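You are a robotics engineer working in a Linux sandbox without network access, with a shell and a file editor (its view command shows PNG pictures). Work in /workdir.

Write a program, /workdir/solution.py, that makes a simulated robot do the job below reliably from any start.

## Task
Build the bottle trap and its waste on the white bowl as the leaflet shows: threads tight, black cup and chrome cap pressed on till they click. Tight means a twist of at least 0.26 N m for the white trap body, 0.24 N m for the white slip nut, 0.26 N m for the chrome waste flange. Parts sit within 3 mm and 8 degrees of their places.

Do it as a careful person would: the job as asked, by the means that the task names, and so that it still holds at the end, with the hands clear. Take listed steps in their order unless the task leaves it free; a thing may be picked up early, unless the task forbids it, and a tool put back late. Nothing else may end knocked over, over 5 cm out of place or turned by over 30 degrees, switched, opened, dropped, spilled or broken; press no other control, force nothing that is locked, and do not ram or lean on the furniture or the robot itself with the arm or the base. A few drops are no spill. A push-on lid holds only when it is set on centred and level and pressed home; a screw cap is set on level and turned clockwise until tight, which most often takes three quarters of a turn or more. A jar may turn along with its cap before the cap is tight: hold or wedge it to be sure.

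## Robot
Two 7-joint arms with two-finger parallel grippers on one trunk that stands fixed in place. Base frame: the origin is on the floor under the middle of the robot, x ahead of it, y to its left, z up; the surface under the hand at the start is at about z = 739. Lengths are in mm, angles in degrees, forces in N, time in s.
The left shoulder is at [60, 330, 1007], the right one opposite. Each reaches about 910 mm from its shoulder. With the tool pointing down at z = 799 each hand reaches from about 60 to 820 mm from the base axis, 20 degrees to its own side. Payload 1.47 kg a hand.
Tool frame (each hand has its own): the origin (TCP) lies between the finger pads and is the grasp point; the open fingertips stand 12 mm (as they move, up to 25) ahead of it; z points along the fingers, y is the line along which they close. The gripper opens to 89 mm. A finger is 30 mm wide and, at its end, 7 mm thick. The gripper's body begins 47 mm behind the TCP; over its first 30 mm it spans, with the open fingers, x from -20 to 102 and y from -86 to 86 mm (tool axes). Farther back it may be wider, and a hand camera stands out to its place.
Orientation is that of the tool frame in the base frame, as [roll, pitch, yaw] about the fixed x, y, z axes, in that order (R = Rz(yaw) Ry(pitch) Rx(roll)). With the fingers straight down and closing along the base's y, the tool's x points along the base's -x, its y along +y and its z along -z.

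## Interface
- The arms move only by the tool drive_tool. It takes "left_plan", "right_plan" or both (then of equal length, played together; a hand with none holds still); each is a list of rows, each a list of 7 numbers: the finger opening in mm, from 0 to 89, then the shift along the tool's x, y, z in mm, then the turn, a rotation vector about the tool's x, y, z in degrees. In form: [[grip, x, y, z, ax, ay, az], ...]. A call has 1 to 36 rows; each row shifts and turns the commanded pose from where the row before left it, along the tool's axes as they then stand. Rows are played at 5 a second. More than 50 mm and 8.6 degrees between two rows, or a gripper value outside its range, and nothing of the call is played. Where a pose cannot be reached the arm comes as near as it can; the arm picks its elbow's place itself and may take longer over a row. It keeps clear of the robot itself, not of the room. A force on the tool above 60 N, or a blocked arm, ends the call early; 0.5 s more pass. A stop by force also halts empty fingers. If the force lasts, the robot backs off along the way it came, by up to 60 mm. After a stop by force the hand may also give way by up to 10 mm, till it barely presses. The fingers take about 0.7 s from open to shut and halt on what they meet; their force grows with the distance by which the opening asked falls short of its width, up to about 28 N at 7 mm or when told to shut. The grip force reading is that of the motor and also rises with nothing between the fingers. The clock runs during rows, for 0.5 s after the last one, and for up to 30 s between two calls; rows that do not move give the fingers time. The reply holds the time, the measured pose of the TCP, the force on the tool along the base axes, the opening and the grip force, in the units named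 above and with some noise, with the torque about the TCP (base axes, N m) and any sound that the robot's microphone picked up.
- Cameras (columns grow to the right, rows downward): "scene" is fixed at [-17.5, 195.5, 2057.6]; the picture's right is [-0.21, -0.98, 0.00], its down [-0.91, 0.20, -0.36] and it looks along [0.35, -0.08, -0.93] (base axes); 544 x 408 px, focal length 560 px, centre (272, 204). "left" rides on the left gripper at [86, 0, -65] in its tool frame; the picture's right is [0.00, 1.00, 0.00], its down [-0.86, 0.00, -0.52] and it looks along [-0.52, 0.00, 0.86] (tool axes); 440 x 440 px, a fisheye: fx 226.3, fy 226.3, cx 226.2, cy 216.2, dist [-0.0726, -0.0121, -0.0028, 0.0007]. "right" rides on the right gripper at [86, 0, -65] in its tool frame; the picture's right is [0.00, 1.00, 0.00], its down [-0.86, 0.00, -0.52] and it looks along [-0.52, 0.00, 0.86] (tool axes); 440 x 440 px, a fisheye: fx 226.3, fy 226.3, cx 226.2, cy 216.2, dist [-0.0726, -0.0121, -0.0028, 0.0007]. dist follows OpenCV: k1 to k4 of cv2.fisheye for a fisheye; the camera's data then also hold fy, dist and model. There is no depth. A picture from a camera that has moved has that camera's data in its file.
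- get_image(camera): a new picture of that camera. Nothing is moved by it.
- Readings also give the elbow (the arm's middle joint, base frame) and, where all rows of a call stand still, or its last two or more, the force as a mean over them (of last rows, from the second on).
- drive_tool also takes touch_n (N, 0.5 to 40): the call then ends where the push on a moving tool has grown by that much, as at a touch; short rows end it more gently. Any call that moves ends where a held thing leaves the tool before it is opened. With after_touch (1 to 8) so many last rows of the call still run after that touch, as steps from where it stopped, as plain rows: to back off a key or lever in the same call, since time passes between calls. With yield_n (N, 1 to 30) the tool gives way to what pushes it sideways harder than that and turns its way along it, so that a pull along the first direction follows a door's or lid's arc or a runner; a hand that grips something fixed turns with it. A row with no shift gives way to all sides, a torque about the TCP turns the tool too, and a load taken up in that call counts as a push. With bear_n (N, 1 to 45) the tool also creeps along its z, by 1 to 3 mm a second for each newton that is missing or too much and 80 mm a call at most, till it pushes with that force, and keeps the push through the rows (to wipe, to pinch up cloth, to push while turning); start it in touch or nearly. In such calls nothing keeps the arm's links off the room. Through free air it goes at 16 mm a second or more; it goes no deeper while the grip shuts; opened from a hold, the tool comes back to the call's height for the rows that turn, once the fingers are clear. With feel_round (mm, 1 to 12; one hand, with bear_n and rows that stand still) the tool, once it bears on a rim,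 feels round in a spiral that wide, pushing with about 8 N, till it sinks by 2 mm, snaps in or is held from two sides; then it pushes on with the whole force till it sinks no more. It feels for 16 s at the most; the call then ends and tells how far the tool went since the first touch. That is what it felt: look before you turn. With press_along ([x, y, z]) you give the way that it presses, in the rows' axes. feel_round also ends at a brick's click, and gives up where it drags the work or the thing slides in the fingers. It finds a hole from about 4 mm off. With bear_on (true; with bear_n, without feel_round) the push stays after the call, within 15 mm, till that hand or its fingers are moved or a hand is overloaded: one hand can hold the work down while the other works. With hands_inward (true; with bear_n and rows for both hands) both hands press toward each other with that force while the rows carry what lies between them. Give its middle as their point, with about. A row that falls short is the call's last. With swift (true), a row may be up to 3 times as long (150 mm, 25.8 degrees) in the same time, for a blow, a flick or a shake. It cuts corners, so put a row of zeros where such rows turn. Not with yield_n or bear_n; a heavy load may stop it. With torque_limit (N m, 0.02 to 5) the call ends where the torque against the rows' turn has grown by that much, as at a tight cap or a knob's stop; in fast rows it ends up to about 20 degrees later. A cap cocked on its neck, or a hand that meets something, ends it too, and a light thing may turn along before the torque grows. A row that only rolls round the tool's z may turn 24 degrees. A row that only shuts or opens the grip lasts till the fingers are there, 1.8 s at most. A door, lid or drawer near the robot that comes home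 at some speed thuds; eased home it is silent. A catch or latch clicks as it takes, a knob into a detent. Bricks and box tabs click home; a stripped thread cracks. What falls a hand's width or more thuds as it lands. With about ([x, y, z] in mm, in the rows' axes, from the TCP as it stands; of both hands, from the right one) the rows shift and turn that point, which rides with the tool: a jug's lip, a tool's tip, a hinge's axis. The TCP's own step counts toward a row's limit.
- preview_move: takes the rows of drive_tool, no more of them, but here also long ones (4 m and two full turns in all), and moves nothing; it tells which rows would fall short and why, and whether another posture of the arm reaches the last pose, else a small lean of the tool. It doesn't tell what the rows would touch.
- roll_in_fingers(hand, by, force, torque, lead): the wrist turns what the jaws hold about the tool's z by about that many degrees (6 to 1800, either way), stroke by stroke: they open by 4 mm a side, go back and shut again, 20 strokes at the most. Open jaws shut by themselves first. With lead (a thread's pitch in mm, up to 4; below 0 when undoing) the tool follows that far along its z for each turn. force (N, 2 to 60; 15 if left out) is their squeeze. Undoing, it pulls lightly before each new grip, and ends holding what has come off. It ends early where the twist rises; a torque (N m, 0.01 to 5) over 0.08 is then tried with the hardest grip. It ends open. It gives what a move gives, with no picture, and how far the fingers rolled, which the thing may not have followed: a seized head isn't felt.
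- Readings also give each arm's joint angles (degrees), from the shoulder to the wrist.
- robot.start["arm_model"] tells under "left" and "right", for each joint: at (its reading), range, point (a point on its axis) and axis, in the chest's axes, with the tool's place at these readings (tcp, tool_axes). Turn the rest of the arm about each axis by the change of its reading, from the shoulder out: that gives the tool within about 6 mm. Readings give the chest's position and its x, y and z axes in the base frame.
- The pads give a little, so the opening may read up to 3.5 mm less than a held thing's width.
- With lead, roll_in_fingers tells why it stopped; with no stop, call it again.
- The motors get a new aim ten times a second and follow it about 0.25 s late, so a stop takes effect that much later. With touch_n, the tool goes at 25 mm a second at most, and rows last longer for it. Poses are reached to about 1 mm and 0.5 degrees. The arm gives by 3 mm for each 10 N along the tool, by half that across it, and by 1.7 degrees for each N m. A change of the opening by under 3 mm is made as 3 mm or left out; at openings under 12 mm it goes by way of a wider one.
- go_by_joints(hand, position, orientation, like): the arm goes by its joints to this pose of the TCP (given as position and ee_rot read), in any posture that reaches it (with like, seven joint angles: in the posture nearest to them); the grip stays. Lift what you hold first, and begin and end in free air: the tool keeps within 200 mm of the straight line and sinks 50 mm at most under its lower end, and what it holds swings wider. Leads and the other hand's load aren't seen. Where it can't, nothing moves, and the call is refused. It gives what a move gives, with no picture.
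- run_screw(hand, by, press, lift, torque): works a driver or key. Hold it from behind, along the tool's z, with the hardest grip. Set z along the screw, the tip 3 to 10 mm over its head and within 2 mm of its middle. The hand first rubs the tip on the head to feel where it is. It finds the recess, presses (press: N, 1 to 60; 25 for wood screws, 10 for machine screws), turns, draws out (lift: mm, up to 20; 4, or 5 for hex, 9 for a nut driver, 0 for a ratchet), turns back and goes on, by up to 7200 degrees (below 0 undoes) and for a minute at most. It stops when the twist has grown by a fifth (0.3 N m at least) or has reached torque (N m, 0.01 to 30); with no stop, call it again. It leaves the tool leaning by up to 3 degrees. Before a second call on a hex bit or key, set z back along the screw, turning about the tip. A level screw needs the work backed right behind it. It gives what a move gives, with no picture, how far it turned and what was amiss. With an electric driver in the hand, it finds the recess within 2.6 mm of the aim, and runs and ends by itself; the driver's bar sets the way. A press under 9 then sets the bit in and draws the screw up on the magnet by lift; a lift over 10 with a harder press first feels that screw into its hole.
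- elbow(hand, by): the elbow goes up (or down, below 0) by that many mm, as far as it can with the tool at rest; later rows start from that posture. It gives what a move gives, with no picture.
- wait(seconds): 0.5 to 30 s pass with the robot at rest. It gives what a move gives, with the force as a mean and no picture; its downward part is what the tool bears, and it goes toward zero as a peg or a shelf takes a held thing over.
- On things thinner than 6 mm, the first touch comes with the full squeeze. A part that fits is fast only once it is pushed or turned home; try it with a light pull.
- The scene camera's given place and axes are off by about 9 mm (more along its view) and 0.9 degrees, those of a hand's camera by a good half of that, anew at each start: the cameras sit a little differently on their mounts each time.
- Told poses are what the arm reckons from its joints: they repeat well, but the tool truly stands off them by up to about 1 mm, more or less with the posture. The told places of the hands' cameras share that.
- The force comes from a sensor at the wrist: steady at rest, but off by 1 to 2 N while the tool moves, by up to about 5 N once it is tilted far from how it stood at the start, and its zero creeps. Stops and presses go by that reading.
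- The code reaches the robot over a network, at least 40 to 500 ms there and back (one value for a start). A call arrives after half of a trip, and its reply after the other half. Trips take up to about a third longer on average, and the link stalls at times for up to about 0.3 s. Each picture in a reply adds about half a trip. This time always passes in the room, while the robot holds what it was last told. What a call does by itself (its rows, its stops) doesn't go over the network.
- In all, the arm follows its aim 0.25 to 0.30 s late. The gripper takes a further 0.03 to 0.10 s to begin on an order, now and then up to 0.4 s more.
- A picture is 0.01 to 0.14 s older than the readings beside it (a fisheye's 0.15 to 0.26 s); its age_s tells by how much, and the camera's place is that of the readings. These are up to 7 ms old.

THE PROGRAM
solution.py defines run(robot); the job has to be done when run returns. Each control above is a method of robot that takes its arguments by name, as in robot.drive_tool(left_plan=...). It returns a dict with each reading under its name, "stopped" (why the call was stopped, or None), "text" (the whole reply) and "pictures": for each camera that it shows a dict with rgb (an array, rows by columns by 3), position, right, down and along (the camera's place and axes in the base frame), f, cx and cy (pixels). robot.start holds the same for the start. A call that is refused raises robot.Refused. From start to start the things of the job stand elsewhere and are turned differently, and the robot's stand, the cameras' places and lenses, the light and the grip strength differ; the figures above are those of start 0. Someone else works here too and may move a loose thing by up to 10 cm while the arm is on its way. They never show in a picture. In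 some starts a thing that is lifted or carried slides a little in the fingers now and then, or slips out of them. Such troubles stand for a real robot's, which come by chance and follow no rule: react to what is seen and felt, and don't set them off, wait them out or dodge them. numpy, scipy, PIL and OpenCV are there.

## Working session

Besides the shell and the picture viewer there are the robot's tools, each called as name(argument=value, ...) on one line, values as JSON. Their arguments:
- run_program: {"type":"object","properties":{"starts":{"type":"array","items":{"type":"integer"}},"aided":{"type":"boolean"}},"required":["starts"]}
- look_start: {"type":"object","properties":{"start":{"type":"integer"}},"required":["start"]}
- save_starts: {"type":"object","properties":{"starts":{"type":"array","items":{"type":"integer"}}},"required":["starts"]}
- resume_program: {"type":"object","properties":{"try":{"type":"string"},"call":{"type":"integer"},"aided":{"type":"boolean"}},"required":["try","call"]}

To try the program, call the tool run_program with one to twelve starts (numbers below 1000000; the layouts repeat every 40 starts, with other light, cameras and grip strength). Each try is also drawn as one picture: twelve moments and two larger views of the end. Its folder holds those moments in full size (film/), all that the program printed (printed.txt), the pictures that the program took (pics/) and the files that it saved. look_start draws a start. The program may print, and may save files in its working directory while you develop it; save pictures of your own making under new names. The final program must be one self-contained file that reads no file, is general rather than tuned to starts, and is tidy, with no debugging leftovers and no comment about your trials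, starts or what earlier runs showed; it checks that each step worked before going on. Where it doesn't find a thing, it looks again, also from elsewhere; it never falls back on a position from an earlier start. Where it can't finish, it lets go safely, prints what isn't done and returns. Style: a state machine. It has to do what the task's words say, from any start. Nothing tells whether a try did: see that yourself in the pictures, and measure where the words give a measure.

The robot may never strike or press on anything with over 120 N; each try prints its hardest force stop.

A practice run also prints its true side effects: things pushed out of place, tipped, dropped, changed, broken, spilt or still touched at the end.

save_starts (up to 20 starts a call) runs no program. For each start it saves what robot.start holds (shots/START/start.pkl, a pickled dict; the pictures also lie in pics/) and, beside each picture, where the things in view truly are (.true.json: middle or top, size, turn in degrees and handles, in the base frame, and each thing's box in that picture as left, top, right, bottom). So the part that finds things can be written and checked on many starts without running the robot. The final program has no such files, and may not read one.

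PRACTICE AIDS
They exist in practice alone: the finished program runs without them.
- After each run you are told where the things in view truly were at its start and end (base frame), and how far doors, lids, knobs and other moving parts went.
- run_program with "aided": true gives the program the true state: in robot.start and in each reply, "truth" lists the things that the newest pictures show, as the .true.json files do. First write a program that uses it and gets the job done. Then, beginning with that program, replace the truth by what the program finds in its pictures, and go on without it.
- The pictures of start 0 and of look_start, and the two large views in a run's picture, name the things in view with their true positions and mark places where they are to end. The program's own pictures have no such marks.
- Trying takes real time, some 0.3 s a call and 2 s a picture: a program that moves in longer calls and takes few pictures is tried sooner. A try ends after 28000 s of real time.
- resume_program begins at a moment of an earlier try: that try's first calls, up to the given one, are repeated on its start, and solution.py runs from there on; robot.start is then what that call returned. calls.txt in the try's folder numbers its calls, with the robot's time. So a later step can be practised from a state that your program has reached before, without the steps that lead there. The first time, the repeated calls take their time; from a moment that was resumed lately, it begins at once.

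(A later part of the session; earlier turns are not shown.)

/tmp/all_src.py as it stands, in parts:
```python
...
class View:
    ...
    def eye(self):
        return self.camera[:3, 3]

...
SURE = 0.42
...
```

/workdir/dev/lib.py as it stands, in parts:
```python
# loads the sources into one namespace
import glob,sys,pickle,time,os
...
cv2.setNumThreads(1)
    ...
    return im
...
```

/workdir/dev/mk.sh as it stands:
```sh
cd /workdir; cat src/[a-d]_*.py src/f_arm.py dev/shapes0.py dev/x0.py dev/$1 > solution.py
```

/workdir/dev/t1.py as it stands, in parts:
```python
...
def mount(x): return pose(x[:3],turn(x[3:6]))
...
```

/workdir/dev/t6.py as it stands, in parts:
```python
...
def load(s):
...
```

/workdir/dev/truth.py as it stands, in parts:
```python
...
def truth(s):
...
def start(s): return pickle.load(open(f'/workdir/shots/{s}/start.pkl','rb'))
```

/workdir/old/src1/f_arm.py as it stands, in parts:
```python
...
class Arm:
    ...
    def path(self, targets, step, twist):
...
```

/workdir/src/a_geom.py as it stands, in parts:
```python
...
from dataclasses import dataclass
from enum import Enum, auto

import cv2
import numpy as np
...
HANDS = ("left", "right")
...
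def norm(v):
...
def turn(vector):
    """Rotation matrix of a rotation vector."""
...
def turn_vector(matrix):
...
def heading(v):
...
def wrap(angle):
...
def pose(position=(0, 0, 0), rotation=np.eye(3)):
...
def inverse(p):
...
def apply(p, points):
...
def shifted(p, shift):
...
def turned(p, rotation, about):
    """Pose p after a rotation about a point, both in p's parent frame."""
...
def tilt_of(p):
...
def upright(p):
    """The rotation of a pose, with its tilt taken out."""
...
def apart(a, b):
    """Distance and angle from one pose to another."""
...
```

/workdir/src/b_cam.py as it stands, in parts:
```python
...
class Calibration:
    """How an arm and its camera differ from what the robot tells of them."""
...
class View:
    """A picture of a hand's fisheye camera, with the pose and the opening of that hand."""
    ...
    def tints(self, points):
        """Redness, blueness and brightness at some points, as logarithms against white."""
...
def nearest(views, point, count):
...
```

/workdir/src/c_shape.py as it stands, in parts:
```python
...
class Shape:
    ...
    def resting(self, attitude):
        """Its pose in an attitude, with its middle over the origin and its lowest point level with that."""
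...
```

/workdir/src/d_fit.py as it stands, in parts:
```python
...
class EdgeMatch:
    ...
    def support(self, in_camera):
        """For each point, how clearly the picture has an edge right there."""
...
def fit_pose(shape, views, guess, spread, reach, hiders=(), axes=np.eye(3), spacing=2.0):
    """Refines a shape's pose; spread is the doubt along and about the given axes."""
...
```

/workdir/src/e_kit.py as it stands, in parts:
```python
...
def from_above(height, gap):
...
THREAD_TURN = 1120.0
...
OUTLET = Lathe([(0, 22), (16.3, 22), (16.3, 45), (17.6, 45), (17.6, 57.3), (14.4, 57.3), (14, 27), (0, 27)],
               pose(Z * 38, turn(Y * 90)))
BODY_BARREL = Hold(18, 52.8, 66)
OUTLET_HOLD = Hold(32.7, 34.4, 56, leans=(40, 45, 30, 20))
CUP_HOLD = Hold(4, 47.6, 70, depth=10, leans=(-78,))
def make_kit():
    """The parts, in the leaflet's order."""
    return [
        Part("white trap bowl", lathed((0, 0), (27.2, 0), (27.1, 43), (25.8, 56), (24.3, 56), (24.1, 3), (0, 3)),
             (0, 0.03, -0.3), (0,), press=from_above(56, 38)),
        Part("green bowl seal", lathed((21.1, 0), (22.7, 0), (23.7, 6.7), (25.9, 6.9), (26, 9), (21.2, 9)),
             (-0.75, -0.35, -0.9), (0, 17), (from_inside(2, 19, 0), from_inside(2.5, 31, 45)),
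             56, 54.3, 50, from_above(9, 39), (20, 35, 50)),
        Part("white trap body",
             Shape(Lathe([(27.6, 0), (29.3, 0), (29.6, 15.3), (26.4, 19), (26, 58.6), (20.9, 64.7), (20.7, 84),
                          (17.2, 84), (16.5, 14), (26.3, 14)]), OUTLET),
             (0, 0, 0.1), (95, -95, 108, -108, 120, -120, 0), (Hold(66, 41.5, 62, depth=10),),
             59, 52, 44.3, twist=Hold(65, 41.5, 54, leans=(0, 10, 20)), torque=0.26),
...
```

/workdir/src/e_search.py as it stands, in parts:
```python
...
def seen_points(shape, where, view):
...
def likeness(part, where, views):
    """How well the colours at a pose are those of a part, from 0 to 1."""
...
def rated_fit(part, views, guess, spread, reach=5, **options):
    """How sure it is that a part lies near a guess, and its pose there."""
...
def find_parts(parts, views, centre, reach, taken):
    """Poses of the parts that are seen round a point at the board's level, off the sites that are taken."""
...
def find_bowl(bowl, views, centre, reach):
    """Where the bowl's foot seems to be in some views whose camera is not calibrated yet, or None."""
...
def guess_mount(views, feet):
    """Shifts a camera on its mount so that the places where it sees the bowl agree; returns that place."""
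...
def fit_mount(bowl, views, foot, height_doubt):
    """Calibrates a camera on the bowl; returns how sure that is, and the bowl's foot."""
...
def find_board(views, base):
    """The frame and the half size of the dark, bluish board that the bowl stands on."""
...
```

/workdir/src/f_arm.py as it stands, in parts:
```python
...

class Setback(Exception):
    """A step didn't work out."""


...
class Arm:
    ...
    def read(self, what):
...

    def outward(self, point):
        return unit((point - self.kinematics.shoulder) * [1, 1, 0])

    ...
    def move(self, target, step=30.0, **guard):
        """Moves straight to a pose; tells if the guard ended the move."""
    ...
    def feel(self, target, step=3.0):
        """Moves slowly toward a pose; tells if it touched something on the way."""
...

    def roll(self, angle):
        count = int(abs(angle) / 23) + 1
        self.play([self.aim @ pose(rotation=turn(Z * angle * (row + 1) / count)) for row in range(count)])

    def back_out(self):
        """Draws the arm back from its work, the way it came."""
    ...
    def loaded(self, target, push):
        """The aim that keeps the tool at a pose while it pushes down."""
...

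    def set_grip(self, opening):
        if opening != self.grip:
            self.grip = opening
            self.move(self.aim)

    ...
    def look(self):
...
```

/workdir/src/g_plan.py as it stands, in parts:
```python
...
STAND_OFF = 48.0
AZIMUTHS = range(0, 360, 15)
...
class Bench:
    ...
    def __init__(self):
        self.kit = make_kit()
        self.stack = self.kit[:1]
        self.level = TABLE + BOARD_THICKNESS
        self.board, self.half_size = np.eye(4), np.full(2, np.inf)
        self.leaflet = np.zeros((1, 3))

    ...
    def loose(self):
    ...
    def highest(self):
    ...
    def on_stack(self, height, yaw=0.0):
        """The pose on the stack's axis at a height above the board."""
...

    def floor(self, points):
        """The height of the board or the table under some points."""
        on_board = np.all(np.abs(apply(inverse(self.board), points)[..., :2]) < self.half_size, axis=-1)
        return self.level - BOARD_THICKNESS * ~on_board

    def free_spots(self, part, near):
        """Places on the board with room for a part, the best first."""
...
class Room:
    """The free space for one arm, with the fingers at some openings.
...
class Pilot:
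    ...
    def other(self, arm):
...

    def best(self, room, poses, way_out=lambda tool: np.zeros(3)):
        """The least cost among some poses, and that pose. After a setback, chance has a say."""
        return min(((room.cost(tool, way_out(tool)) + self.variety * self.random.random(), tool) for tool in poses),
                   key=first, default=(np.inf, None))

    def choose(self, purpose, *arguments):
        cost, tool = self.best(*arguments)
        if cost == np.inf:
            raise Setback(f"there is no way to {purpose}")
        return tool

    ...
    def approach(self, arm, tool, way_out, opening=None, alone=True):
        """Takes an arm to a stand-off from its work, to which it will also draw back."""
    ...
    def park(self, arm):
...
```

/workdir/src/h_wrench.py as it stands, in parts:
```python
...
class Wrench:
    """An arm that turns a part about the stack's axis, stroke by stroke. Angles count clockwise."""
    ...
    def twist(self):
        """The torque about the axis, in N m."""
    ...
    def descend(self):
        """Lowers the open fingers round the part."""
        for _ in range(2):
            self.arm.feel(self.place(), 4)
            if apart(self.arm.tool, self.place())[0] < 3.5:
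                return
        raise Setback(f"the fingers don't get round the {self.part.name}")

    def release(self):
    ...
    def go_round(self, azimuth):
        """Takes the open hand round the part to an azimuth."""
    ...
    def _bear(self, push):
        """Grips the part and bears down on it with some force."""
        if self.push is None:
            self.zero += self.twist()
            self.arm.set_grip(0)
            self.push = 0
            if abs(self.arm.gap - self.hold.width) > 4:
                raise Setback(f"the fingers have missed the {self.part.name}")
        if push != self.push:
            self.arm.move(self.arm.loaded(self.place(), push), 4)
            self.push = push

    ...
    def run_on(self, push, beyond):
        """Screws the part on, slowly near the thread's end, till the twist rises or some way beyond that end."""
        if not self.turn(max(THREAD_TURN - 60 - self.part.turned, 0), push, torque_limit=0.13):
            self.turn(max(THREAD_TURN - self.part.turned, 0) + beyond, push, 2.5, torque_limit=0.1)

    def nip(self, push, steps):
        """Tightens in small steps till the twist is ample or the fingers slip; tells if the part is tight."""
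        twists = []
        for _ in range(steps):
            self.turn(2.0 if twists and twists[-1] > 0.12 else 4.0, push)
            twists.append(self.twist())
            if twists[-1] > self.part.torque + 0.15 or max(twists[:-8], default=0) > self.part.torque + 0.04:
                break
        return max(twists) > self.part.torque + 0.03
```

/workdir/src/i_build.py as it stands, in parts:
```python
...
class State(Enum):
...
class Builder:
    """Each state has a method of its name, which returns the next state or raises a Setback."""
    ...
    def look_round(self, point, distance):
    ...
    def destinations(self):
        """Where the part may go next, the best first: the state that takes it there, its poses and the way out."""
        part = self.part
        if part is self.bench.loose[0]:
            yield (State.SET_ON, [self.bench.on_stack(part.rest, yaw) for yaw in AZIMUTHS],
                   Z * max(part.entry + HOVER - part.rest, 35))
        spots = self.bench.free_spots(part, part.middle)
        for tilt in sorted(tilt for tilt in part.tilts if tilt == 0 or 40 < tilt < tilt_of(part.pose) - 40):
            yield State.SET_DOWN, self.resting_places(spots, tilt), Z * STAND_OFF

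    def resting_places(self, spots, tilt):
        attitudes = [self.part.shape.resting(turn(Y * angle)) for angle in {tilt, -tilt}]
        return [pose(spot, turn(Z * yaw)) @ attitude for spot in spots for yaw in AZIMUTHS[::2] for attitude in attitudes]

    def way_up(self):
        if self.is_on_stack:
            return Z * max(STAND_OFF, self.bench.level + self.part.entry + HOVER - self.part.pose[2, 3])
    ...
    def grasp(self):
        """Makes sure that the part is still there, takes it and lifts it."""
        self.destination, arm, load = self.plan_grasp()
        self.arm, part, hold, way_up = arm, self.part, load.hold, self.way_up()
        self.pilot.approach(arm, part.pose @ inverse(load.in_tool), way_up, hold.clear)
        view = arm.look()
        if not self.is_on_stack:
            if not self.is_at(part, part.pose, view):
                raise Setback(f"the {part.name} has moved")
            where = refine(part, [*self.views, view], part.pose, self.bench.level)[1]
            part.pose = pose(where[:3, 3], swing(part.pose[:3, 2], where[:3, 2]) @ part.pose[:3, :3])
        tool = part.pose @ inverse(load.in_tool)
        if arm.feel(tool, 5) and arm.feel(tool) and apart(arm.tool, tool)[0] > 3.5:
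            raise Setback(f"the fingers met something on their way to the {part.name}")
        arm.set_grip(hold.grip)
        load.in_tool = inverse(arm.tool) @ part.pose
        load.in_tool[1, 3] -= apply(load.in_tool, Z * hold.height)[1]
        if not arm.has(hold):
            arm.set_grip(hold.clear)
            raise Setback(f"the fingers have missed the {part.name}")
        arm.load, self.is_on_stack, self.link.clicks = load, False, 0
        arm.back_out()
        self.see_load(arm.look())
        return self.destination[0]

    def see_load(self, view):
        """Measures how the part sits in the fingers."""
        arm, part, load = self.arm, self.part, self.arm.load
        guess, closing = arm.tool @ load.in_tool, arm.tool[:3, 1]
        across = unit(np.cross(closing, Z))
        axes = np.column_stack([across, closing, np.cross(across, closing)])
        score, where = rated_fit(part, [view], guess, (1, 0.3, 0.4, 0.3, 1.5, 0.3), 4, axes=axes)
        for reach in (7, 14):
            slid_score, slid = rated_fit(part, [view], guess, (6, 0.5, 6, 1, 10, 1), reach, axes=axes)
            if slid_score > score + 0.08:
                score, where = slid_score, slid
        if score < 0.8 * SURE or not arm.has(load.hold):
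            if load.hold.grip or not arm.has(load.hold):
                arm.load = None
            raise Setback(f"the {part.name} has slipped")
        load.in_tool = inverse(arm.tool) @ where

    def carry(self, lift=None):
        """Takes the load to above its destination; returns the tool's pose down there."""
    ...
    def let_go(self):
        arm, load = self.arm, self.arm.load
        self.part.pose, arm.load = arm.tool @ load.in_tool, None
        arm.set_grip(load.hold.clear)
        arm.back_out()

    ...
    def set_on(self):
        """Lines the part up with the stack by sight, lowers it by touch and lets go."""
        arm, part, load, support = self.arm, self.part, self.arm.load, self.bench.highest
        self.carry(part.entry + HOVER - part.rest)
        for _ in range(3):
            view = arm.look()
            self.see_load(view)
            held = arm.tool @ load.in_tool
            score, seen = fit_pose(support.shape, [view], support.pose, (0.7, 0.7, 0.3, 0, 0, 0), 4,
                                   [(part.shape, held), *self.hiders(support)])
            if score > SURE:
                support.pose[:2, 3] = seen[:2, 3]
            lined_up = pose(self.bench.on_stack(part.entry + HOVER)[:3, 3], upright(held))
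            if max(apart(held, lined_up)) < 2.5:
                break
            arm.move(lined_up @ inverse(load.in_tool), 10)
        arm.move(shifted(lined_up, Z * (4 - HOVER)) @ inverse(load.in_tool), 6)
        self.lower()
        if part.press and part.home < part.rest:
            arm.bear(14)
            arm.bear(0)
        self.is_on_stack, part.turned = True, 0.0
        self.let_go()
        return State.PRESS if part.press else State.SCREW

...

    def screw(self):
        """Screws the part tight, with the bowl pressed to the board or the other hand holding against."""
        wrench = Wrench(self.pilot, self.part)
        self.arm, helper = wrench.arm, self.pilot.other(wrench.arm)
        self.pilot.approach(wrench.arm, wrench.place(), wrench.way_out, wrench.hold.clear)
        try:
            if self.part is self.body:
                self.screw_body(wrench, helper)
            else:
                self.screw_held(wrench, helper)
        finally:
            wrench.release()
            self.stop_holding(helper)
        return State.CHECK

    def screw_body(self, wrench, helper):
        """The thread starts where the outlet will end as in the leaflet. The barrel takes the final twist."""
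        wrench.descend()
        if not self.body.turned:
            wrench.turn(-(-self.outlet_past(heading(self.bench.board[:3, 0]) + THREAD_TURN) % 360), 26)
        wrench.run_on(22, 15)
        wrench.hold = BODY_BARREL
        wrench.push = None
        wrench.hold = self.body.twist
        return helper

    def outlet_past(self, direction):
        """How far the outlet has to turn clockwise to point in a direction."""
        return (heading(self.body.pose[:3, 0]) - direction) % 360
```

```bash
cd /workdir && python3 - <<'E'
import re
def sub(f,a,b,n=1):
    s=open(f).read(); assert a in s,(f,a); open(f,'w').write(s.replace(a,b) if n==0 else s.replace(a,b,n))
f='src/f_arm.py'
sub(f,'''class Setback(Exception):''','''PAD_GIVE = 0.025


class Setback(Exception):''')
sub(f,'''    def outward(self, point):''','''    def has(self, hold):
        return abs(self.gap - hold.width) < 4

    def outward(self, point):''')
sub(f,'''    def set_grip(self, opening):''','''    def bear(self, push, tool):
        """Pushes down from where it is, keeping over a pose; returns the force that it meets."""
        self.move(self.loaded(pose([*tool[:2, 3], self.tool[2, 3]], tool[:3, :3]), push), 4)
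        return self.read("contact_force")[2]

    def set_grip(self, opening):''')
f='src/g_plan.py'
sub(f,'''    def floor(self, points):''','''    def way_over(self, part, hold):
        """The shift that takes the fingertips from a hold on a built-in part to above the stack."""
        top = max(part.rest + part.shape.height, self.highest.home + self.highest.shape.height)
        return Z * (top + 28 - part.home - hold.height)

    def floor(self, points):''')
sub(f,'''    def best(self, room, poses, way_out=lambda tool: np.zeros(3)):
        """The least cost among some poses, and that pose. After a setback, chance has a say."""
        return min(((room.cost(tool, way_out(tool)) + self.variety * self.random.random(), tool) for tool in poses),
                   key=first, default=(np.inf, None))
''','''    def best(self, room, poses, way_out=np.zeros(3), back=0):
        """The least cost among poses that are left by a shift or backward, and that pose.

        After a setback, chance has a say.
        """
        return min(((room.cost(tool, way_out - back * tool[:3, 2]) + self.variety * self.random.random(), tool)
                    for tool in poses), key=first, default=(np.inf, None))
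''')
sub(f,'''    def choose(self, purpose, *arguments):
        cost, tool = self.best(*arguments)''','''    def choose(self, purpose, *arguments, **options):
        cost, tool = self.best(*arguments, **options)''')
f='src/e_kit.py'
sub(f,'press=from_above(56, 38)),','press=from_above(56, 38), forces=(8,)),')
f='src/h_wrench.py'
sub(f,'if abs(self.arm.gap - self.hold.width) > 4:','if not self.arm.has(self.hold):')
f='src/i_build.py'
s=open(f).read()
s=s[:s.index('    def screw(self):')]+'''    def screw(self):
        """Screws the part tight, then turns the stack so that the outlet points where it is wanted next."""
        part, wrench = self.part, Wrench(self.pilot, self.part)
        self.arm, helper = wrench.arm, self.pilot.other(wrench.arm)
        self.pilot.approach(wrench.arm, wrench.place(), wrench.way_out, wrench.hold.clear)
        try:
            is_tight = self.screw_body(wrench) if part is self.body else self.screw_held(wrench, helper)
            if not is_tight:
                raise Setback(f"the {part.name} doesn't get tight")
            if part is self.body:
                self.point_outlet(wrench, self.way_to_helper(helper))
            elif part is self.nut:
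                self.point_outlet(wrench, heading(self.bench.board[:3, 0]))
        finally:
            wrench.release()
        return State.CHECK

    def screw_body(self, wrench):
        """The bowl is held by pressing it to the board. The barrel, beside the outlet, takes the final twist."""
        wrench.descend()
        if not self.body.turned:
            wrench.turn(self.outlet_past(heading(self.bench.board[:3, 0]) + THREAD_TURN) - 360, 26)
        wrench.run_on(22, 15)
        beside_outlet = heading(self.body.pose[:3, 0]) - 18
        wrench.go_round(wrench.high - (wrench.high - beside_outlet) % 180)
        wrench.change_hold(BODY_BARREL)
        is_tight = wrench.nip(52, min(wrench.azimuth - wrench.low, 120))
        wrench.change_hold(self.body.twist)
        self.see_outlet([wrench.arm.look()])
        return is_tight

    def screw_held(self, wrench, helper):
        """The other hand holds against: the body's outlet for the nut, the cup for the flange."""
        if self.part is self.nut:
            hold, tools = OUTLET_HOLD, self.outlet_grasps(self.body.pose)
        else:
            hold, tools = CUP_HOLD, [self.cup.pose @ CUP_HOLD.tool(yaw, *CUP_HOLD.leans) for yaw in AZIMUTHS]
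        room = Room(self.bench, helper, (hold.clear, hold.width), [self.part, *self.bench.stack])
        tool = self.pilot.choose("hold against", room, tools, back=STAND_OFF)
        self.pilot.approach(helper, tool, -STAND_OFF * tool[:3, 2], hold.clear, alone=False)
        try:
            helper.reach_in(tool)
            helper.set_grip(0)
            if not helper.has(hold):
                raise Setback("the hand that holds against has no grip")
            wrench.descend()
            wrench.run_on(6, 90)
            is_tight = wrench.nip(4, 90)
            wrench.release()
        finally:
            helper.set_grip(hold.clear)
        self.pilot.park(helper)
        return is_tight

    @staticmethod
    def outlet_grasps(body_pose):
        return [body_pose @ OUTLET.frame @ OUTLET_HOLD.tool(180, lean) for lean in OUTLET_HOLD.leans]

    def way_to_helper(self, helper):
        """The direction in which the outlet is best held while the nut is screwed on."""
        room = Room(self.bench, helper, [OUTLET_HOLD.clear], gone=self.bench.kit[:self.bench.kit.index(self.cup)])
        tools = [tool for yaw in AZIMUTHS for tool in self.outlet_grasps(self.bench.on_stack(self.body.home, yaw))]
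        return heading(-self.pilot.choose("hold the outlet", room, tools, back=STAND_OFF)[:3, 2])

    def outlet_past(self, direction):
        """How far the outlet has to turn clockwise to point in a direction."""
        return (heading(self.body.pose[:3, 0]) - direction) % 360

    def point_outlet(self, wrench, direction):
        """Turns the whole stack, always clockwise so that no thread comes loose."""
        if abs(wrap(self.outlet_past(direction))) > 3:
            angle, before = self.outlet_past(direction), self.body.pose
            wrench.turn(angle)
            self.body.pose = turned(before, turn(-Z * angle), before[:3, 3])

    def see_outlet(self, views):
        score, where = max((rated_fit(self.body, views, self.body.pose @ pose(rotation=turn(Z * yaw)),
                                      (0.5, 0.5, 1, 0, 0, 8), 6, hiders=self.hiders(self.body))
                            for yaw in (0, -12, 12, 24)), key=first)
        if score > SURE:
            self.body.pose = where

    # Checking, and coping

    def find_on_stack(self, heights):
        """Looks for the part on the stack's axis, near some heights; returns how sure that is, and its pose."""
        part, yaw = self.part, 0 if self.part.pose is None else heading(self.part.pose[:3, 0])
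        top = max(part.home + part.shape.height, self.bench.highest.home + self.bench.highest.shape.height)
        self.views = self.look_round(self.bench.on_stack(top)[:3, 3], 55)
        return max((rated_fit(part, self.views, self.bench.on_stack(height, yaw), (1.5, 1.5, 3, 2, 2, 5),
                              hiders=self.hiders(part)) for height in heights), key=first)

    def check(self):
        """Sees that the part sits at its place, and notes where exactly that is."""
        part = self.part
        score, where = self.find_on_stack([part.home])
        if score < SURE or abs(where[2, 3] - self.bench.level - part.home) > 3 or tilt_of(where) > 8:
            raise Setback(f"the {part.name} isn't seen at its place")
        part.pose = pose([*apply(where, 2 * part.shape.middle)[:2], self.bench.level + part.home], upright(where))
        self.bench.stack.append(part)
        self.setbacks, self.surveys, self.pilot.variety, self.is_on_stack = 0, 0, 0.0, False
        return State.CHOOSE

    def inspect(self):
        """Finds out what has become of a part that was left on the stack."""
        part = self.part
        score, where = self.find_on_stack(np.arange(part.home, part.entry + 6, 6))
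        if score < SURE:
            part.pose = None
            return State.CHOOSE
        part.pose = where
        if part.turned or (where[2, 3] - self.bench.level < part.rest + 3 and tilt_of(where) < 8):
            return State.PRESS if part.press else State.SCREW
        return State.GRASP

    def recover(self):
        """Draws the hands back and picks the state to go on with."""
        for arm in self.pilot.arms:
            arm.back_out()
        if self.bench.board is None:
            return State.CALIBRATE
        if self.arm.load:
            return State.SET_DOWN
        return State.INSPECT if self.is_on_stack else State.CHOOSE

    def finish(self):
        """Puts down what is still held, takes the hands away and tells how far the job got."""
        steps = [self.set_down] * bool(self.arm.load) + [partial(self.pilot.park, arm) for arm in self.pilot.arms]
        for step in steps:
            try:
                step()
            except Setback as setback:
                print(f"FINISH: {setback}")
        missing = ", ".join(part.name for part in self.bench.loose)
        print(f"Not done, not built in: {missing}." if missing else "The bottle trap is built.")


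def run(robot):
    Builder(robot).run()
'''
open(f,'w').write(s)
sub(f,'''        if part.press and part.home < part.rest:
            arm.bear(14)
            arm.bear(0)
''','''        if part.press and part.home < part.rest:
            tool = arm.aim
            arm.bear(14, tool)
            arm.bear(0, tool)
''')
sub(f,'''        tool = part.pose @ inverse(load.in_tool)
        if arm.feel(tool, 5) and arm.feel(tool) and apart(arm.tool, tool)[0] > 3.5:
            raise Setback(f"the fingers met something on their way to the {part.name}")
''','''        arm.reach_in(part.pose @ inverse(load.in_tool))
''')
sub(f,'''        arm.load, self.is_on_stack, self.link.clicks = load, False, 0
''','''        arm.load, part.pose, self.is_on_stack, self.link.clicks = load, None, False, 0
''')
sub(f,'''        guess, closing = arm.tool @ load.in_tool, arm.tool[:3, 1]
''','''        if not arm.has(load.hold):
            arm.load = None
            raise Setback(f"the {part.name} has slipped out")
        guess, closing = arm.tool @ load.in_tool, arm.tool[:3, 1]
''')
sub(f,'''        if score < 0.8 * SURE or not arm.has(load.hold):
            if load.hold.grip or not arm.has(load.hold):
                arm.load = None
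            raise Setback(f"the {part.name} has slipped")
''','''        if score < 0.8 * SURE:
            raise Setback(f"the {part.name} isn't seen in the fingers")
''')
sub(f,'''        arm, load = self.arm, self.arm.load
        place = self.carry()''','''        arm, load = self.arm, self.arm.load
        if self.destination[0] is State.SET_ON:
            self.destination = self.resting_places(arm.tool[:3, 3], 0)
        place = self.carry()''')
sub(f,'''        spots = self.bench.free_spots(part, part.middle)
        for tilt in sorted(tilt for tilt in part.tilts if tilt == 0 or 40 < tilt < tilt_of(part.pose) - 40):
            yield State.SET_DOWN, self.resting_places(spots, tilt), Z * STAND_OFF

    def resting_places(self, spots, tilt):
        attitudes = [self.part.shape.resting(turn(Y * angle)) for angle in {tilt, -tilt}]
        return [pose(spot, turn(Z * yaw)) @ attitude for spot in spots for yaw in AZIMUTHS[::2] for attitude in attitudes]
''','''        for tilt in sorted(tilt for tilt in part.tilts if tilt == 0 or 40 < tilt < tilt_of(part.pose) - 40):
            yield self.resting_places(part.middle, tilt)

    def resting_places(self, near, tilt):
        attitudes = [self.part.shape.resting(turn(Y * angle)) for angle in {tilt, -tilt}]
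        places = [pose(spot, turn(Z * yaw)) @ attitude for spot in self.bench.free_spots(self.part, near)
                  for yaw in AZIMUTHS[::2] for attitude in attitudes]
        return State.SET_DOWN, places, Z * STAND_OFF
''')
sub(f,'''            score, seen = fit_pose(support.shape''','''            seen, score = fit_pose(support.shape''')
f='src/f_arm.py'
sub(f,'''    def roll(self, angle):''','''    def reach_in(self, target):
        """Moves slowly to a pose at which the open fingers are round a part."""
        if self.feel(target, 5) and self.feel(target) and apart(self.tool, target)[0] > 3.5:
            raise Setback(f"the {self.name} hand has met something on its way")

    def roll(self, angle):''')
f='src/h_wrench.py'
sub(f,'''        """Lowers the open fingers round the part."""
        for _ in range(2):
            self.arm.feel(self.place(), 4)
            if apart(self.arm.tool, self.place())[0] < 3.5:
                return
        raise Setback(f"the fingers don't get round the {self.part.name}")
''','''        self.arm.reach_in(self.place())

    def change_hold(self, hold):
        self.release()
        self.hold = hold
        self.descend()
''')
sub(f,'''    def nip(self, push, steps):
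        """Tightens in small steps till the twist is ample or the fingers slip; tells if the part is tight."""
        twists = []
        for _ in range(steps):''','''    def nip(self, push, most):
        """Tightens in small steps till the twist is ample or the fingers slip; tells if the part is tight."""
        twists = [0]
        for _ in range(int(most / 4)):''')
sub(f,'2.0 if twists and twists[-1]','2.0 if twists[-1]')
sub(f,'''            self.turn(max(THREAD_TURN - self.part.turned, 0) + beyond, push, 2.5, torque_limit=0.1)
''','''            self.turn(max(THREAD_TURN - self.part.turned, 0) + beyond, push, 2.5, torque_limit=0.1)
        elif self.part.turned < THREAD_TURN / 2:
            self.turn(-self.part.turned - 45, push)
            raise Setback(f"the thread of the {self.part.name} has jammed")
''')
sub('src/a_geom.py','from enum import Enum, auto\n','from enum import Enum, auto\nfrom functools import partial\n')
f='src/g_plan.py'
sub(f,'self.board, self.half_size = np.eye(4), np.full(2, np.inf)','self.board, self.half_size = None, None')
sub(f,'''        on_board = np.all''','''        if self.board is None:
            return self.level
        on_board = np.all''')
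E
python3 -c "
import sys; sys.path.insert(0,'dev')
from truth import *
s=start(4); print({k:(v if k not in('pictures','text') else type(v)) for k,v in s.items()})
print(s['pictures']['left'].keys())
print([ (n,truth(n).get('trap leaflet')) for n in range(3)])
print([n for n in range(40) if len(truth(n))<13], [ (n,set(truth(0))-set(truth(n))) for n in range(40) if set(truth(0))-set(truth(n))])
"; head -c 1500 runs/019_start164/calls.txt; tail -5 runs/019_start164/printed.txt | cut -c1-600
```

```text
{'stopped': None, 'text': <class 'str'>, 'time_s': 0.0, 'left_position': [382.8, 83.0, 1085.3], 'left_ee_rot': [179.9, 0.1, 179.8], 'left_contact_force': [0.1, 0.1, 0.1], 'left_wrist_torque': [-0.01, 0.01, 0.0], 'left_finger_gap': 88.9, 'left_finger_force': 0.1, 'left_joint angles': [44.0, -14.0, -5.6, 112.1, -1.4, 81.9, -141.4], 'left_elbow': [48.9, 348.0, 1304.0], 'right_position': [405.8, -222.9, 1047.8], 'right_ee_rot': [180.0, 0.0, 179.9], 'right_contact_force': [0.1, 0.0, 0.0], 'right_wrist_torque': [-0.01, 0.02, 0.0], 'right_finger_gap': 88.9, 'right_finger_force': 0.0, 'right_joint angles': [64.6, -30.2, -37.3, 125.3, -18.0, 80.0, -145.4], 'right_elbow': [41.1, -443.8, 1280.9], 'chest position': [-0.0, -0.1, 1007.0], 'chest axes': [[1.0, -0.0004, 0.0], [0.0004, 1.0, 0.0], [0.0, 0.0, 1.0]], 'pictures': <class 'dict'>, 'arm_model': {'left': {'at': [43.99, -14.04, -5.63, 112.11, -1.45, 81.85, -141.43], 'range': [[-175.0, 175.0], [-116.0, 118.0], [-175.0, 175.0], [-3.0, 181.0], [-175.0, 175.0], [-95.0, 178.0], [-175.0, 175.0]], 'point': [[60.0, 330.0, 0.0], [60.0, 330.0, 0.0], [8.9, 379.4, 284.2], [48.9, 347.9, 296.9], [323.2, 130.4, 325.1], [323.2, 130.4, 325.1], [382.5, 82.9, 228.1]], 'axis': [[0.0, 0.0, -1.0], [0.6945, 0.7195, 0.0], [0.1745, -0.1685, -0.9701], [0.6227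, 0.7821, -0.0238], [-0.7723, 0.6192, 0.1416], [0.6257, 0.7801, 0.0012], [-0.0009, -0.0009, 1.0]], 'slides': [False, False, False, False, False, False, False], 'tcp': [382.7, 83.0, 78.3], 'tool_axes': [[-1.0, 0.0029, -0.0009], [0.0029, 1.0, 0.0009], [0.0009, 0.0009, -1.0]]}, 'right': {'at': [64.64, -30.19, -37.31, 125.32, -18.04, 80.0, -145.45], 'range': [[-175.0, 175.0], [-116.0, 118.0], [-175.0, 175.0], [-3.0, 181.0], [-175.0, 175.0], [-95.0, 178.0], [-175.0, 175.0]], 'point': [[60.0, -330.0, 0.0], [60.0, -330.0, 0.0], [-3.1, -463.2, 253.3], [41.1, -444.2, 274.3], [343.2, -265.6, 287.5], [343.2, -265.6, 287.5], [405.9, -222.6, 190.5]], 'axis': [[0.0, 0.0, 1.0], [-0.9037, 0.4282, 0.0], [-0.2154, -0.4545, 0.8643], [-0.4944, 0.814, 0.3048], [0.8116, 0.5579, -0.1733], [-0.5665, 0.8241, -0.0002], [0.0004, 0.0, -1.0]], 'slides': [False, False, False, False, False, False, False], 'tcp': [405.9, -222.6, 40.7], 'tool_axes': [[-1.0, 0.0009, -0.0004], [0.0009, 1.0, 0.0], [0.0004, 0.0, -1.0]]}}}
dict_keys(['position', 'right', 'down', 'along', 'f', 'cx', 'cy', 'fy', 'dist', 'model', 'age_s', 'rgb'])
[(0, None), (1, {'name': 'trap leaflet', 'centre': [816.0, 55.0, 870.0], 'size': [420.0, 193.0, 265.0], 'yaw': -82.0, 'tilt': 0, 'foot_top_z': [737.0, 1003.0], 'box': [74, 262, 228, 389]}), (2, {'name': 'trap leaflet', 'centre': [848.0, 36.0, 882.0], 'size': [420.0, 193.0, 265.0], 'yaw': -91.0, 'tilt': 0, 'foot_top_z': [750.0, 1015.0], 'box': [97, 280, 283, 375]})]
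[0, 3, 4, 6, 8, 11, 13, 14, 16, 17, 18, 19, 20, 24, 28, 31, 32, 35, 36, 38, 39] []
1 3.5 s go_by_joints
2 8.7 s go_by_joints
3 10.1 s drive_tool
4 10.2 s get_image
5 12.6 s drive_tool
6 12.7 s get_image
7 15.0 s drive_tool
8 15.2 s get_image
9 17.4 s drive_tool
10 17.6 s get_image
11 20.1 s drive_tool
12 20.2 s get_image
13 21.7 s drive_tool
14 24.3 s go_by_joints
15 27.6 s go_by_joints
16 29.8 s drive_tool
17 29.9 s get_image
18 32.2 s drive_tool
19 32.4 s get_image
20 34.7 s drive_tool
21 34.8 s get_image
22 37.1 s drive_tool
23 37.2 s get_image
24 39.7 s drive_tool
25 39.8 s get_image
26 41.8 s drive_tool
27 46.0 s go_by_joints
28 46.8 s drive_tool
29 47.0 s get_image
30 49.3 s drive_tool
31 49.4 s get_image
32 51.1 s drive_tool
33 53.0 s drive_tool
34 54.0 s drive_tool
35 55.6 s drive_tool
36 57.9 s drive_tool
37 58.9 s drive_tool
38 61.2 s drive_tool
39 62.8 s drive_tool
40 64.1 s drive_tool
41 65.3 s drive_tool
42 66.2 s drive_tool
43 67.4 s drive_tool
44 70.0 s drive_tool
45 72.7 s drive_tool
46 74.2 s drive_tool
47 76.2 s drive_tool
48 77.3 s drive_tool
49 78.3 s drive_tool
50 80.2 s go_by_joints
51 81.5 s drive_tool
52 81.6 s get_image
53 83.9 s drive_tool
54 84.0 s get_image
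55 85.6 s drive_tool
56 86.8 s drive_tool
57 90.0 s go_by_joints
58 91.2 s drive_tool
59 92.7 s drive_tool
60 94.4 s drive_tool
61 96.7 s drive_tool
62 101.8 s go_by_joints
63 103.2 s drive_tool
64 103.5 s get_image
65 104.7 s drive_tool
66 106.7 s drive_tool
67 107.7 s drive_tool
68 108.7 s drive_tool
69 109.8 s drive_tool
70 112.1 s go_by_joints
71 113.9 s drive_tool
72 114.
```

```bash
cd /workdir/dev && cat > t7.py <<'E'
from lib import *
for s in map(int,sys.argv[1:]):
    data,T=pickle.load(open(f'/workdir/runs/019_start{s}/data.pkl','rb')); kit=make_kit(); bowl=kit[0]
    c=np.array(T['white trap bowl']['centre'])-Z*28; C={h:Calibration() for h in HANDS}
    V=[(k,a,View(p,t,g,C[a])) for k,a,p,t,g in data]
    for h in HANDS:
        t0=time.time()
        ov=[v for k,a,v in V if a==h and k=='high']; vs=[v for k,a,v in V if a==h and k=='cal']; vs=[vs[i] for i in (1,0,2,4)]
        C[h].white=np.percentile(ov[-1].rgb,85,axis=(0,1))
        foot=find_bowl(bowl,ov,np.array([550,0,748.]),(230,230)); print(s,h,'first',foot is not None and foot-c,round(time.time()-t0,1),C[h].white); feet=[]
        if foot is None: foot=c
        for i,v in enumerate(vs):
            C[h].mount=np.eye(4); feet.append(find_bowl(bowl,[v],foot,(35,35))); foot=guess_mount(vs[:i+1],feet); print('   ',feet[-1]-c,foot-c)
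        sc,foot=fit_mount(bowl,vs+ov,foot,9); print('  fit',sc,foot-c,C[h].mount[:3,3],turn_vector(C[h].mount),C[h].white)
        err=Z*(c[2]-foot[2]); C[h].mount=shifted(C[h].mount,err@vs[0].told[:3,:3]); sc,foot=fit_mount(bowl,vs+ov,foot+err,0);  print('  fit',sc,foot-c,C[h].mount[:3,3],turn_vector(C[h].mount),round(time.time()-t0,1)); C[h].offset=c-foot
    t0=time.time(); high=[v for k,a,v in V if k=='high']; B,hs=find_board(high,c); tb=T['trap parts board']
    print(s,'board',B[:3,3]-tb['centre'],heading(B[:3,0])-tb['yaw'],hs*2,tb['size'],round(time.time()-t0,1)); t0=time.time()
    low=[v for k,a,v in V if k=='low']
    F=find_parts(kit[1:],low,B[:3,3],np.array([hs[1]+110,hs[0]+150]),[c]); print('parts',round(time.time()-t0,1))
    for p in kit[1:]:
        t=T[p.name]
        if p not in F: print(p.name,'MISSING',t); continue
        W=F[p]; tint=np.median(np.concatenate([v.tints(q) for v in nearest(low,W[:3,3],4) if len(q:=seen_points(p.shape,W,v))]),0)
        print('%-8s t%-3d d%.0f t%.0f like %.2f'%(p.name.split()[-1],t['tilt'],norm(apply(W,p.shape.middle+X*14*('body' in p.name))-t['centre']),tilt_of(W),likeness(p,W,nearest(low,W[:3,3],4))),tint,p.tint)
E
export OMP_NUM_THREADS=1; (python3 t7.py 42 47 > /tmp/o1 2>&1 &  python3 t7.py 55 58 73 >/tmp/o2 2>&1; wait); cat /tmp/o1 /tmp/o2 | cut -c1-170
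```

```text
42 left first [-0.28  3.51 16.57] 0.4 [190. 159. 127.]
    [ 1.31 -3.42 15.11] [ 1.31 -3.42 15.11]
    [ 1.82 -4.79 14.54] [ 0.06 -4.56 14.58]
    [ 1.87  3.56 14.45] [-1.04 -0.61  7.31]
    [-1.02  4.76 14.37] [-0.05  0.04  5.18]
  fit 0.898403859657572 [0.42 0.09 0.63] [ 3.83 -3.52 13.97] [-0.54 -0.05 -0.04] [118.75 103.68  87.52]
  fit 0.9013678261157162 [0.45 0.09 0.  ] [ 3.79 -3.9  14.56] [-0.61 -0.03 -0.07] 1.0
42 right first [-2.69  1.2   0.53] 0.4 [166. 147. 125.]
    [-1.79 -0.58  1.43] [-1.79 -0.58  1.43]
    [-0.9   1.28  1.04] [ 0.36 -0.61  0.56]
    [-1.24 -1.7   0.95] [ 0.32 -0.38  0.63]
    [ 1.42 -2.42  1.11] [ 0.29 -0.64  1.05]
  fit 0.9127534529267454 [ 0.29 -0.6   0.91] [-0.99 -0.72 -0.28] [0.4  0.28 0.09] [100.48  92.31  83.15]
  fit 0.9129931997616384 [ 0.33 -0.56  0.  ] [-1.13 -0.86  0.59] [0.43 0.32 0.01] 1.0
42 board [-0.73 -1.4  -3.  ] 0.25 [638. 294.] [640.0, 300.0, 25.0] 0.5
parts 10.7
seal     t0   d1 t0 like 0.85 [-0.75 -0.4  -0.26] (-0.75, -0.35, -0.9)
body     t95  d1 t95 like 0.98 [-0.02 -0.04  0.48] (0, 0, 0.1)
pipe     t0   d1 t0 like 1.00 [-0.01 -0.01 -0.36] (0, 0.05, -0.5)
washer   t0   d1 t0 like 0.86 [-0.51  0.59 -0.07] (-0.6, 0.5, -0.7)
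nut      t0   d1 t0 like 1.00 [ 0.   -0.01  0.16] (0, 0.03, 0.1)
black waste cup MISSING {'name': 'black waste cup', 'centre': [551.0, -361.0, 773.0], 'size': [52.0, 52.0, 46.0], 'yaw': 179.0, 'tilt': 85, 'foot_top_z': [735.0, 811.0]}
gasket   t0   d1 t0 like 0.99 [ 0.14 -1.29  0.33] (0.2, -1.25, 0)
flange   t0   d1 t0 like 1.00 [-0.03  0.01 -0.42] (0, 0.05, -0.6)
catcher  t0   d1 t0 like 0.70 [-0.9   0.11 -0.09] (-1.1, 0.15, -0.9)
cap      t0   d1 t0 like 0.99 [-0.01 -0.03 -0.04] (0, 0.05, -0.3)
47 left first [-2.73 -0.2   5.24] 0.4 [208. 207. 193.]
    [-1.66 -0.39  5.  ] [-1.66 -0.39  5.  ]
    [-1.11  0.37  5.03] [-0.65 -0.55  4.91]
    [-0.96  0.91  5.32] [-0.91  0.65  2.76]
    [0.47 1.42 5.36] [-0.49  0.87  1.94]
  fit 0.9102884255523287 [-0.35  0.77  0.47] [-0.   -1.29  4.92] [-0.12 -0.07 -0.53] [152.61 154.53 152.18]
  fit 0.9102581529299288 [-0.31  0.76  0.  ] [-0.02 -1.83  5.36] [-0.25 -0.06 -0.59] 1.1
47 right first [3.13 4.35 2.09] 0.4 [202. 206. 189.]
    [ 3.79 -0.67  1.95] [ 3.79 -0.67  1.95]
    [ 2.08 -3.37  2.87] [ 0.49 -0.12  3.45]
    [2.69 2.29 4.48] [-0.39  0.1   2.3 ]
    [-2.75  4.21  3.11] [-0.44  0.41  1.79]
  fit 0.9040946779154931 [-0.35  0.44  0.14] [-1.46  2.76  4.34] [-0.12  0.31 -0.04] [120.27 124.3  117.06]
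  fit 0.9025031153430652 [-0.35  0.45  0.  ] [-1.45  2.72  4.46] [-0.12  0.31 -0.08] 1.1
47 board [ 0.03 -0.23 -3.  ] -0.25 [638. 300.] [640.0, 300.0, 25.0] 0.5
parts 10.7
seal     t0   d1 t0 like 0.86 [-0.5  -0.21 -0.34] (-0.75, -0.35, -0.9)
body     t120 d1 t119 like 0.99 [ 0.02 -0.04  0.38] (0, 0, 0.1)
pipe     t0   d1 t0 like 0.97 [-0.02  0.06 -0.1 ] (0, 0.05, -0.5)
washer   t0   d1 t0 like 0.72 [-0.46  0.32  0.08] (-0.6, 0.5, -0.7)
nut      t0   d0 t0 like 1.00 [-0.01  0.01  0.23] (0, 0.03, 0.1)
cup      t0   d0 t0 like 0.72 [ 0.    0.11 -1.11] (0, 0.05, -1.9)
gasket   t0   d1 t0 like 0.85 [ 0.16 -0.79  0.28] (0.2, -1.25, 0)
flange   t0   d0 t0 like 0.98 [-0.05  0.07 -0.21] (0, 0.05, -0.6)
catcher  t0   d0 t0 like 0.54 [-0.77  0.14  0.04] (-1.1, 0.15, -0.9)
cap      t0   d1 t0 like 0.96 [-0.01  0.03  0.15] (0, 0.05, -0.3)
55 left first [ 4.36 -2.95 -3.64] 0.4 [196. 181. 169.]
    [-1.42 -0.95 -5.49] [-1.42 -0.95 -5.49]
    [-3.37  2.29 -4.17] [ 1.15  2.5  -4.08]
    [ 0.22 -4.66 -4.01] [ 1.39  0.45 -0.86]
    [ 4.9  -1.78 -4.57] [ 1.04  0.15 -0.07]
  fit 0.9089630530149673 [0.8 0.3 2.2] [-5.73  1.72 -6.04] [-0.24  0.34  0.05] [140.97 132.53 129.31]
  fit 0.8933437493032628 [0.92 0.27 0.  ] [-5.74  0.75 -3.97] [-0.35  0.34  0.08] 1.1
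55 right first [8.76 6.26 7.04] 0.4 [157. 150. 138.]
    [11.81 -2.93 12.92] [11.81 -2.93 12.92]
    [ 7.64 -8.17 12.15] [ 4.55 -1.75 14.68]
    [ 5.44  5.87 14.97] [ 0.27 -1.32  7.3 ]
    [-8.16  9.1  12.48] [-0.25  0.06  4.6 ]
  fit 0.8912166221486333 [-0.19  0.46 -0.25] [ 0.73  4.75 15.91] [-0.54 -0.07  0.2 ] [110.56 107.53 103.36]
  fit 0.8934807153298403 [-0.19  0.45 -0.  ] [ 0.77  4.52 15.57] [-0.64 -0.09  0.27] 1.0
55 board [-1.84 -0.81 -4.  ] -0.25 [638. 298.] [640.0, 300.0, 25.0] 0.5
parts 10.5
seal     t0   d2 t0 like 0.83 [-0.59 -0.28 -0.24] (-0.75, -0.35, -0.9)
body     t95  d1 t95 like 0.98 [ 0.01 -0.03  0.47] (0, 0, 0.1)
pipe     t0   d1 t0 like 1.00 [-0.04  0.05 -0.45] (0, 0.05, -0.5)
washer   t22  d1 t22 like 0.82 [-0.34  0.38 -0.09] (-0.6, 0.5, -0.7)
nut      t0   d1 t0 like 1.00 [ 0.   -0.01  0.1 ] (0, 0.03, 0.1)
cup      t0   d2 t0 like 0.97 [-0.04  0.04 -1.47] (0, 0.05, -1.9)
gasket   t0   d1 t0 like 1.00 [ 0.18 -1.29  0.06] (0.2, -1.25, 0)
flange   t0   d2 t0 like 0.98 [-0.05  0.06 -0.24] (0, 0.05, -0.6)
catcher  t0   d2 t0 like 0.64 [-0.61  0.13 -0.18] (-1.1, 0.15, -0.9)
cap      t0   d3 t0 like 0.99 [-0.01  0.   -0.01] (0, 0.05, -0.3)
58 left first [ 3.89 10.32  7.88] 0.4 [202. 192. 187.]
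    [ 9.41 -3.22  7.62] [ 9.41 -3.22  7.62]
    [ 5.14 -9.64  5.6 ] [ 0.43 -2.2   7.62]
    [8.85 6.76 6.8 ] [-0.33  0.4   2.91]
    [-5.33 11.2   5.76] [-0.23  0.8   2.37]
  fit 0.9130183102272739 [-0.15  0.69  0.33] [10.28  3.24  7.06] [-0.1  -0.07  0.04] [135.4  135.37 139.15]
  fit 0.9129460553148845 [-0.12  0.7   0.  ] [10.29  3.12  7.37] [-0.11 -0.07  0.05] 1.1
58 right first [-3.66  4.78  5.02] 0.4 [163. 158. 152.]
    [-1.03  1.2   8.55] [-1.03  1.2   8.55]
    [0.94 2.62 8.22] [ 1.27 -0.09  7.66]
    [-3.72  1.41  8.54] [-0.75  0.37  4.48]
    [-2.55 -1.02  8.08] [-0.9   0.55  4.02]
  fit 0.909224369711183 [-0.73  0.75  1.65] [ 2.74 -1.72  6.2 ] [ 0.3  -0.09 -0.01] [107.83 107.84 109.12]
  fit 0.9041867788002351 [-0.69  0.85  0.  ] [ 2.71 -2.35  7.78] [ 0.24 -0.08 -0.09] 1.1
58 board [-0.84 -0.19 -4.  ] 0.25 [638. 298.] [640.0, 300.0, 25.0] 0.4
parts 10.8
seal     t16  d1 t15 like 0.76 [-0.54 -0.18 -0.19] (-0.75, -0.35, -0.9)
body     t95  d1 t94 like 0.98 [ 0.04 -0.01  0.49] (0, 0, 0.1)
pipe     t0   d1 t0 like 0.99 [-0.06  0.11 -0.41] (0, 0.05, -0.5)
washer   t0   d1 t0 like 0.90 [-0.53  0.34 -0.14] (-0.6, 0.5, -0.7)
nut      t0   d1 t0 like 1.00 [-0.01  0.03  0.29] (0, 0.03, 0.1)
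cup      t0   d0 t0 like 0.94 [-0.03  0.11 -1.4 ] (0, 0.05, -1.9)
gasket   t0   d1 t0 like 0.95 [ 0.24 -0.91  0.22] (0.2, -1.25, 0)
flange   t0   d1 t0 like 0.98 [-0.06  0.1  -0.26] (0, 0.05, -0.6)
catcher  t0   d1 t0 like 0.77 [-0.88  0.18 -0.17] (-1.1, 0.15, -0.9)
cap      t0   d1 t0 like 0.98 [-0.01  0.04  0.07] (0, 0.05, -0.3)
73 left first [ 0.65  1.43 -7.31] 0.4 [217. 191. 181.]
    [ 3.54  1.74 -9.2 ] [ 3.54  1.74 -9.2 ]
    [ 0.67  0.89 -8.33] [ 1.55  3.94 -8.03]
    [ 0.03 -0.23 -6.78] [ 0.44  0.46 -1.96]
    [-2.78 -0.82 -7.07] [-0.54 -0.04  0.23]
  fit 0.8351319073854937 [-1.07 -0.02  3.39] [ -0.12   1.12 -10.12] [-0.3   0.23 -0.21] [142.66 135.9  137.45]
  fit 0.814483773224831 [-0.93 -0.09  0.  ] [-0.15 -0.22 -6.98] [-0.44  0.23 -0.13] 1.0
73 right first [ 1.56 -2.52 -3.68] 0.4 [213. 199. 189.]
    [-0.3   0.19 -4.4 ] [-0.3   0.19 -4.4 ]
    [-2.23 -0.44 -5.11] [-2.03  1.54 -4.17]
    [ 1.55 -0.42 -2.94] [-0.64  1.07 -1.25]
    [ 0.41  1.29 -3.39] [-0.67  0.48 -0.1 ]
  fit 0.8584921993006258 [-0.69  0.14  1.26] [-1.    1.84 -4.31] [-0.11 -0.18  0.29] [129.19 130.44 127.41]
  fit 0.8567240292896754 [-0.65  0.2   0.  ] [-1.    1.2  -3.11] [-0.21 -0.18  0.35] 1.0
73 board [ 0.02 -1.25 -4.  ] 0.5 [636. 296.] [640.0, 300.0, 25.0] 0.4
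parts 10.0
seal     t0   d1 t0 like 0.79 [-0.62 -0.36 -0.19] (-0.75, -0.35, -0.9)
body     t106 d3 t105 like 0.99 [ 0.04 -0.07  0.23] (0, 0, 0.1)
pipe     t0   d1 t0 like 1.00 [-0.04  0.06 -0.32] (0, 0.05, -0.5)
washer   t0   d1 t0 like 0.92 [-0.55  0.38 -0.16] (-0.6, 0.5, -0.7)
nut      t0   d1 t0 like 1.00 [ 0.02 -0.03  0.16] (0, 0.03, 0.1)
cup      t0   d2 t0 like 0.83 [ 0.11 -0.03 -1.28] (0, 0.05, -1.9)
gasket   t0   d1 t0 like 0.91 [ 0.22 -0.85  0.2 ] (0.2, -1.25, 0)
flange   t0   d1 t0 like 0.99 [-0.01  0.03 -0.31] (0, 0.05, -0.6)
catcher  t0   d1 t0 like 0.91 [-1.12  0.08 -0.34] (-1.1, 0.15, -0.9)
cap      t0   d2 t0 like 1.00 [ 0.01  0.01 -0.15] (0, 0.05, -0.3)
```

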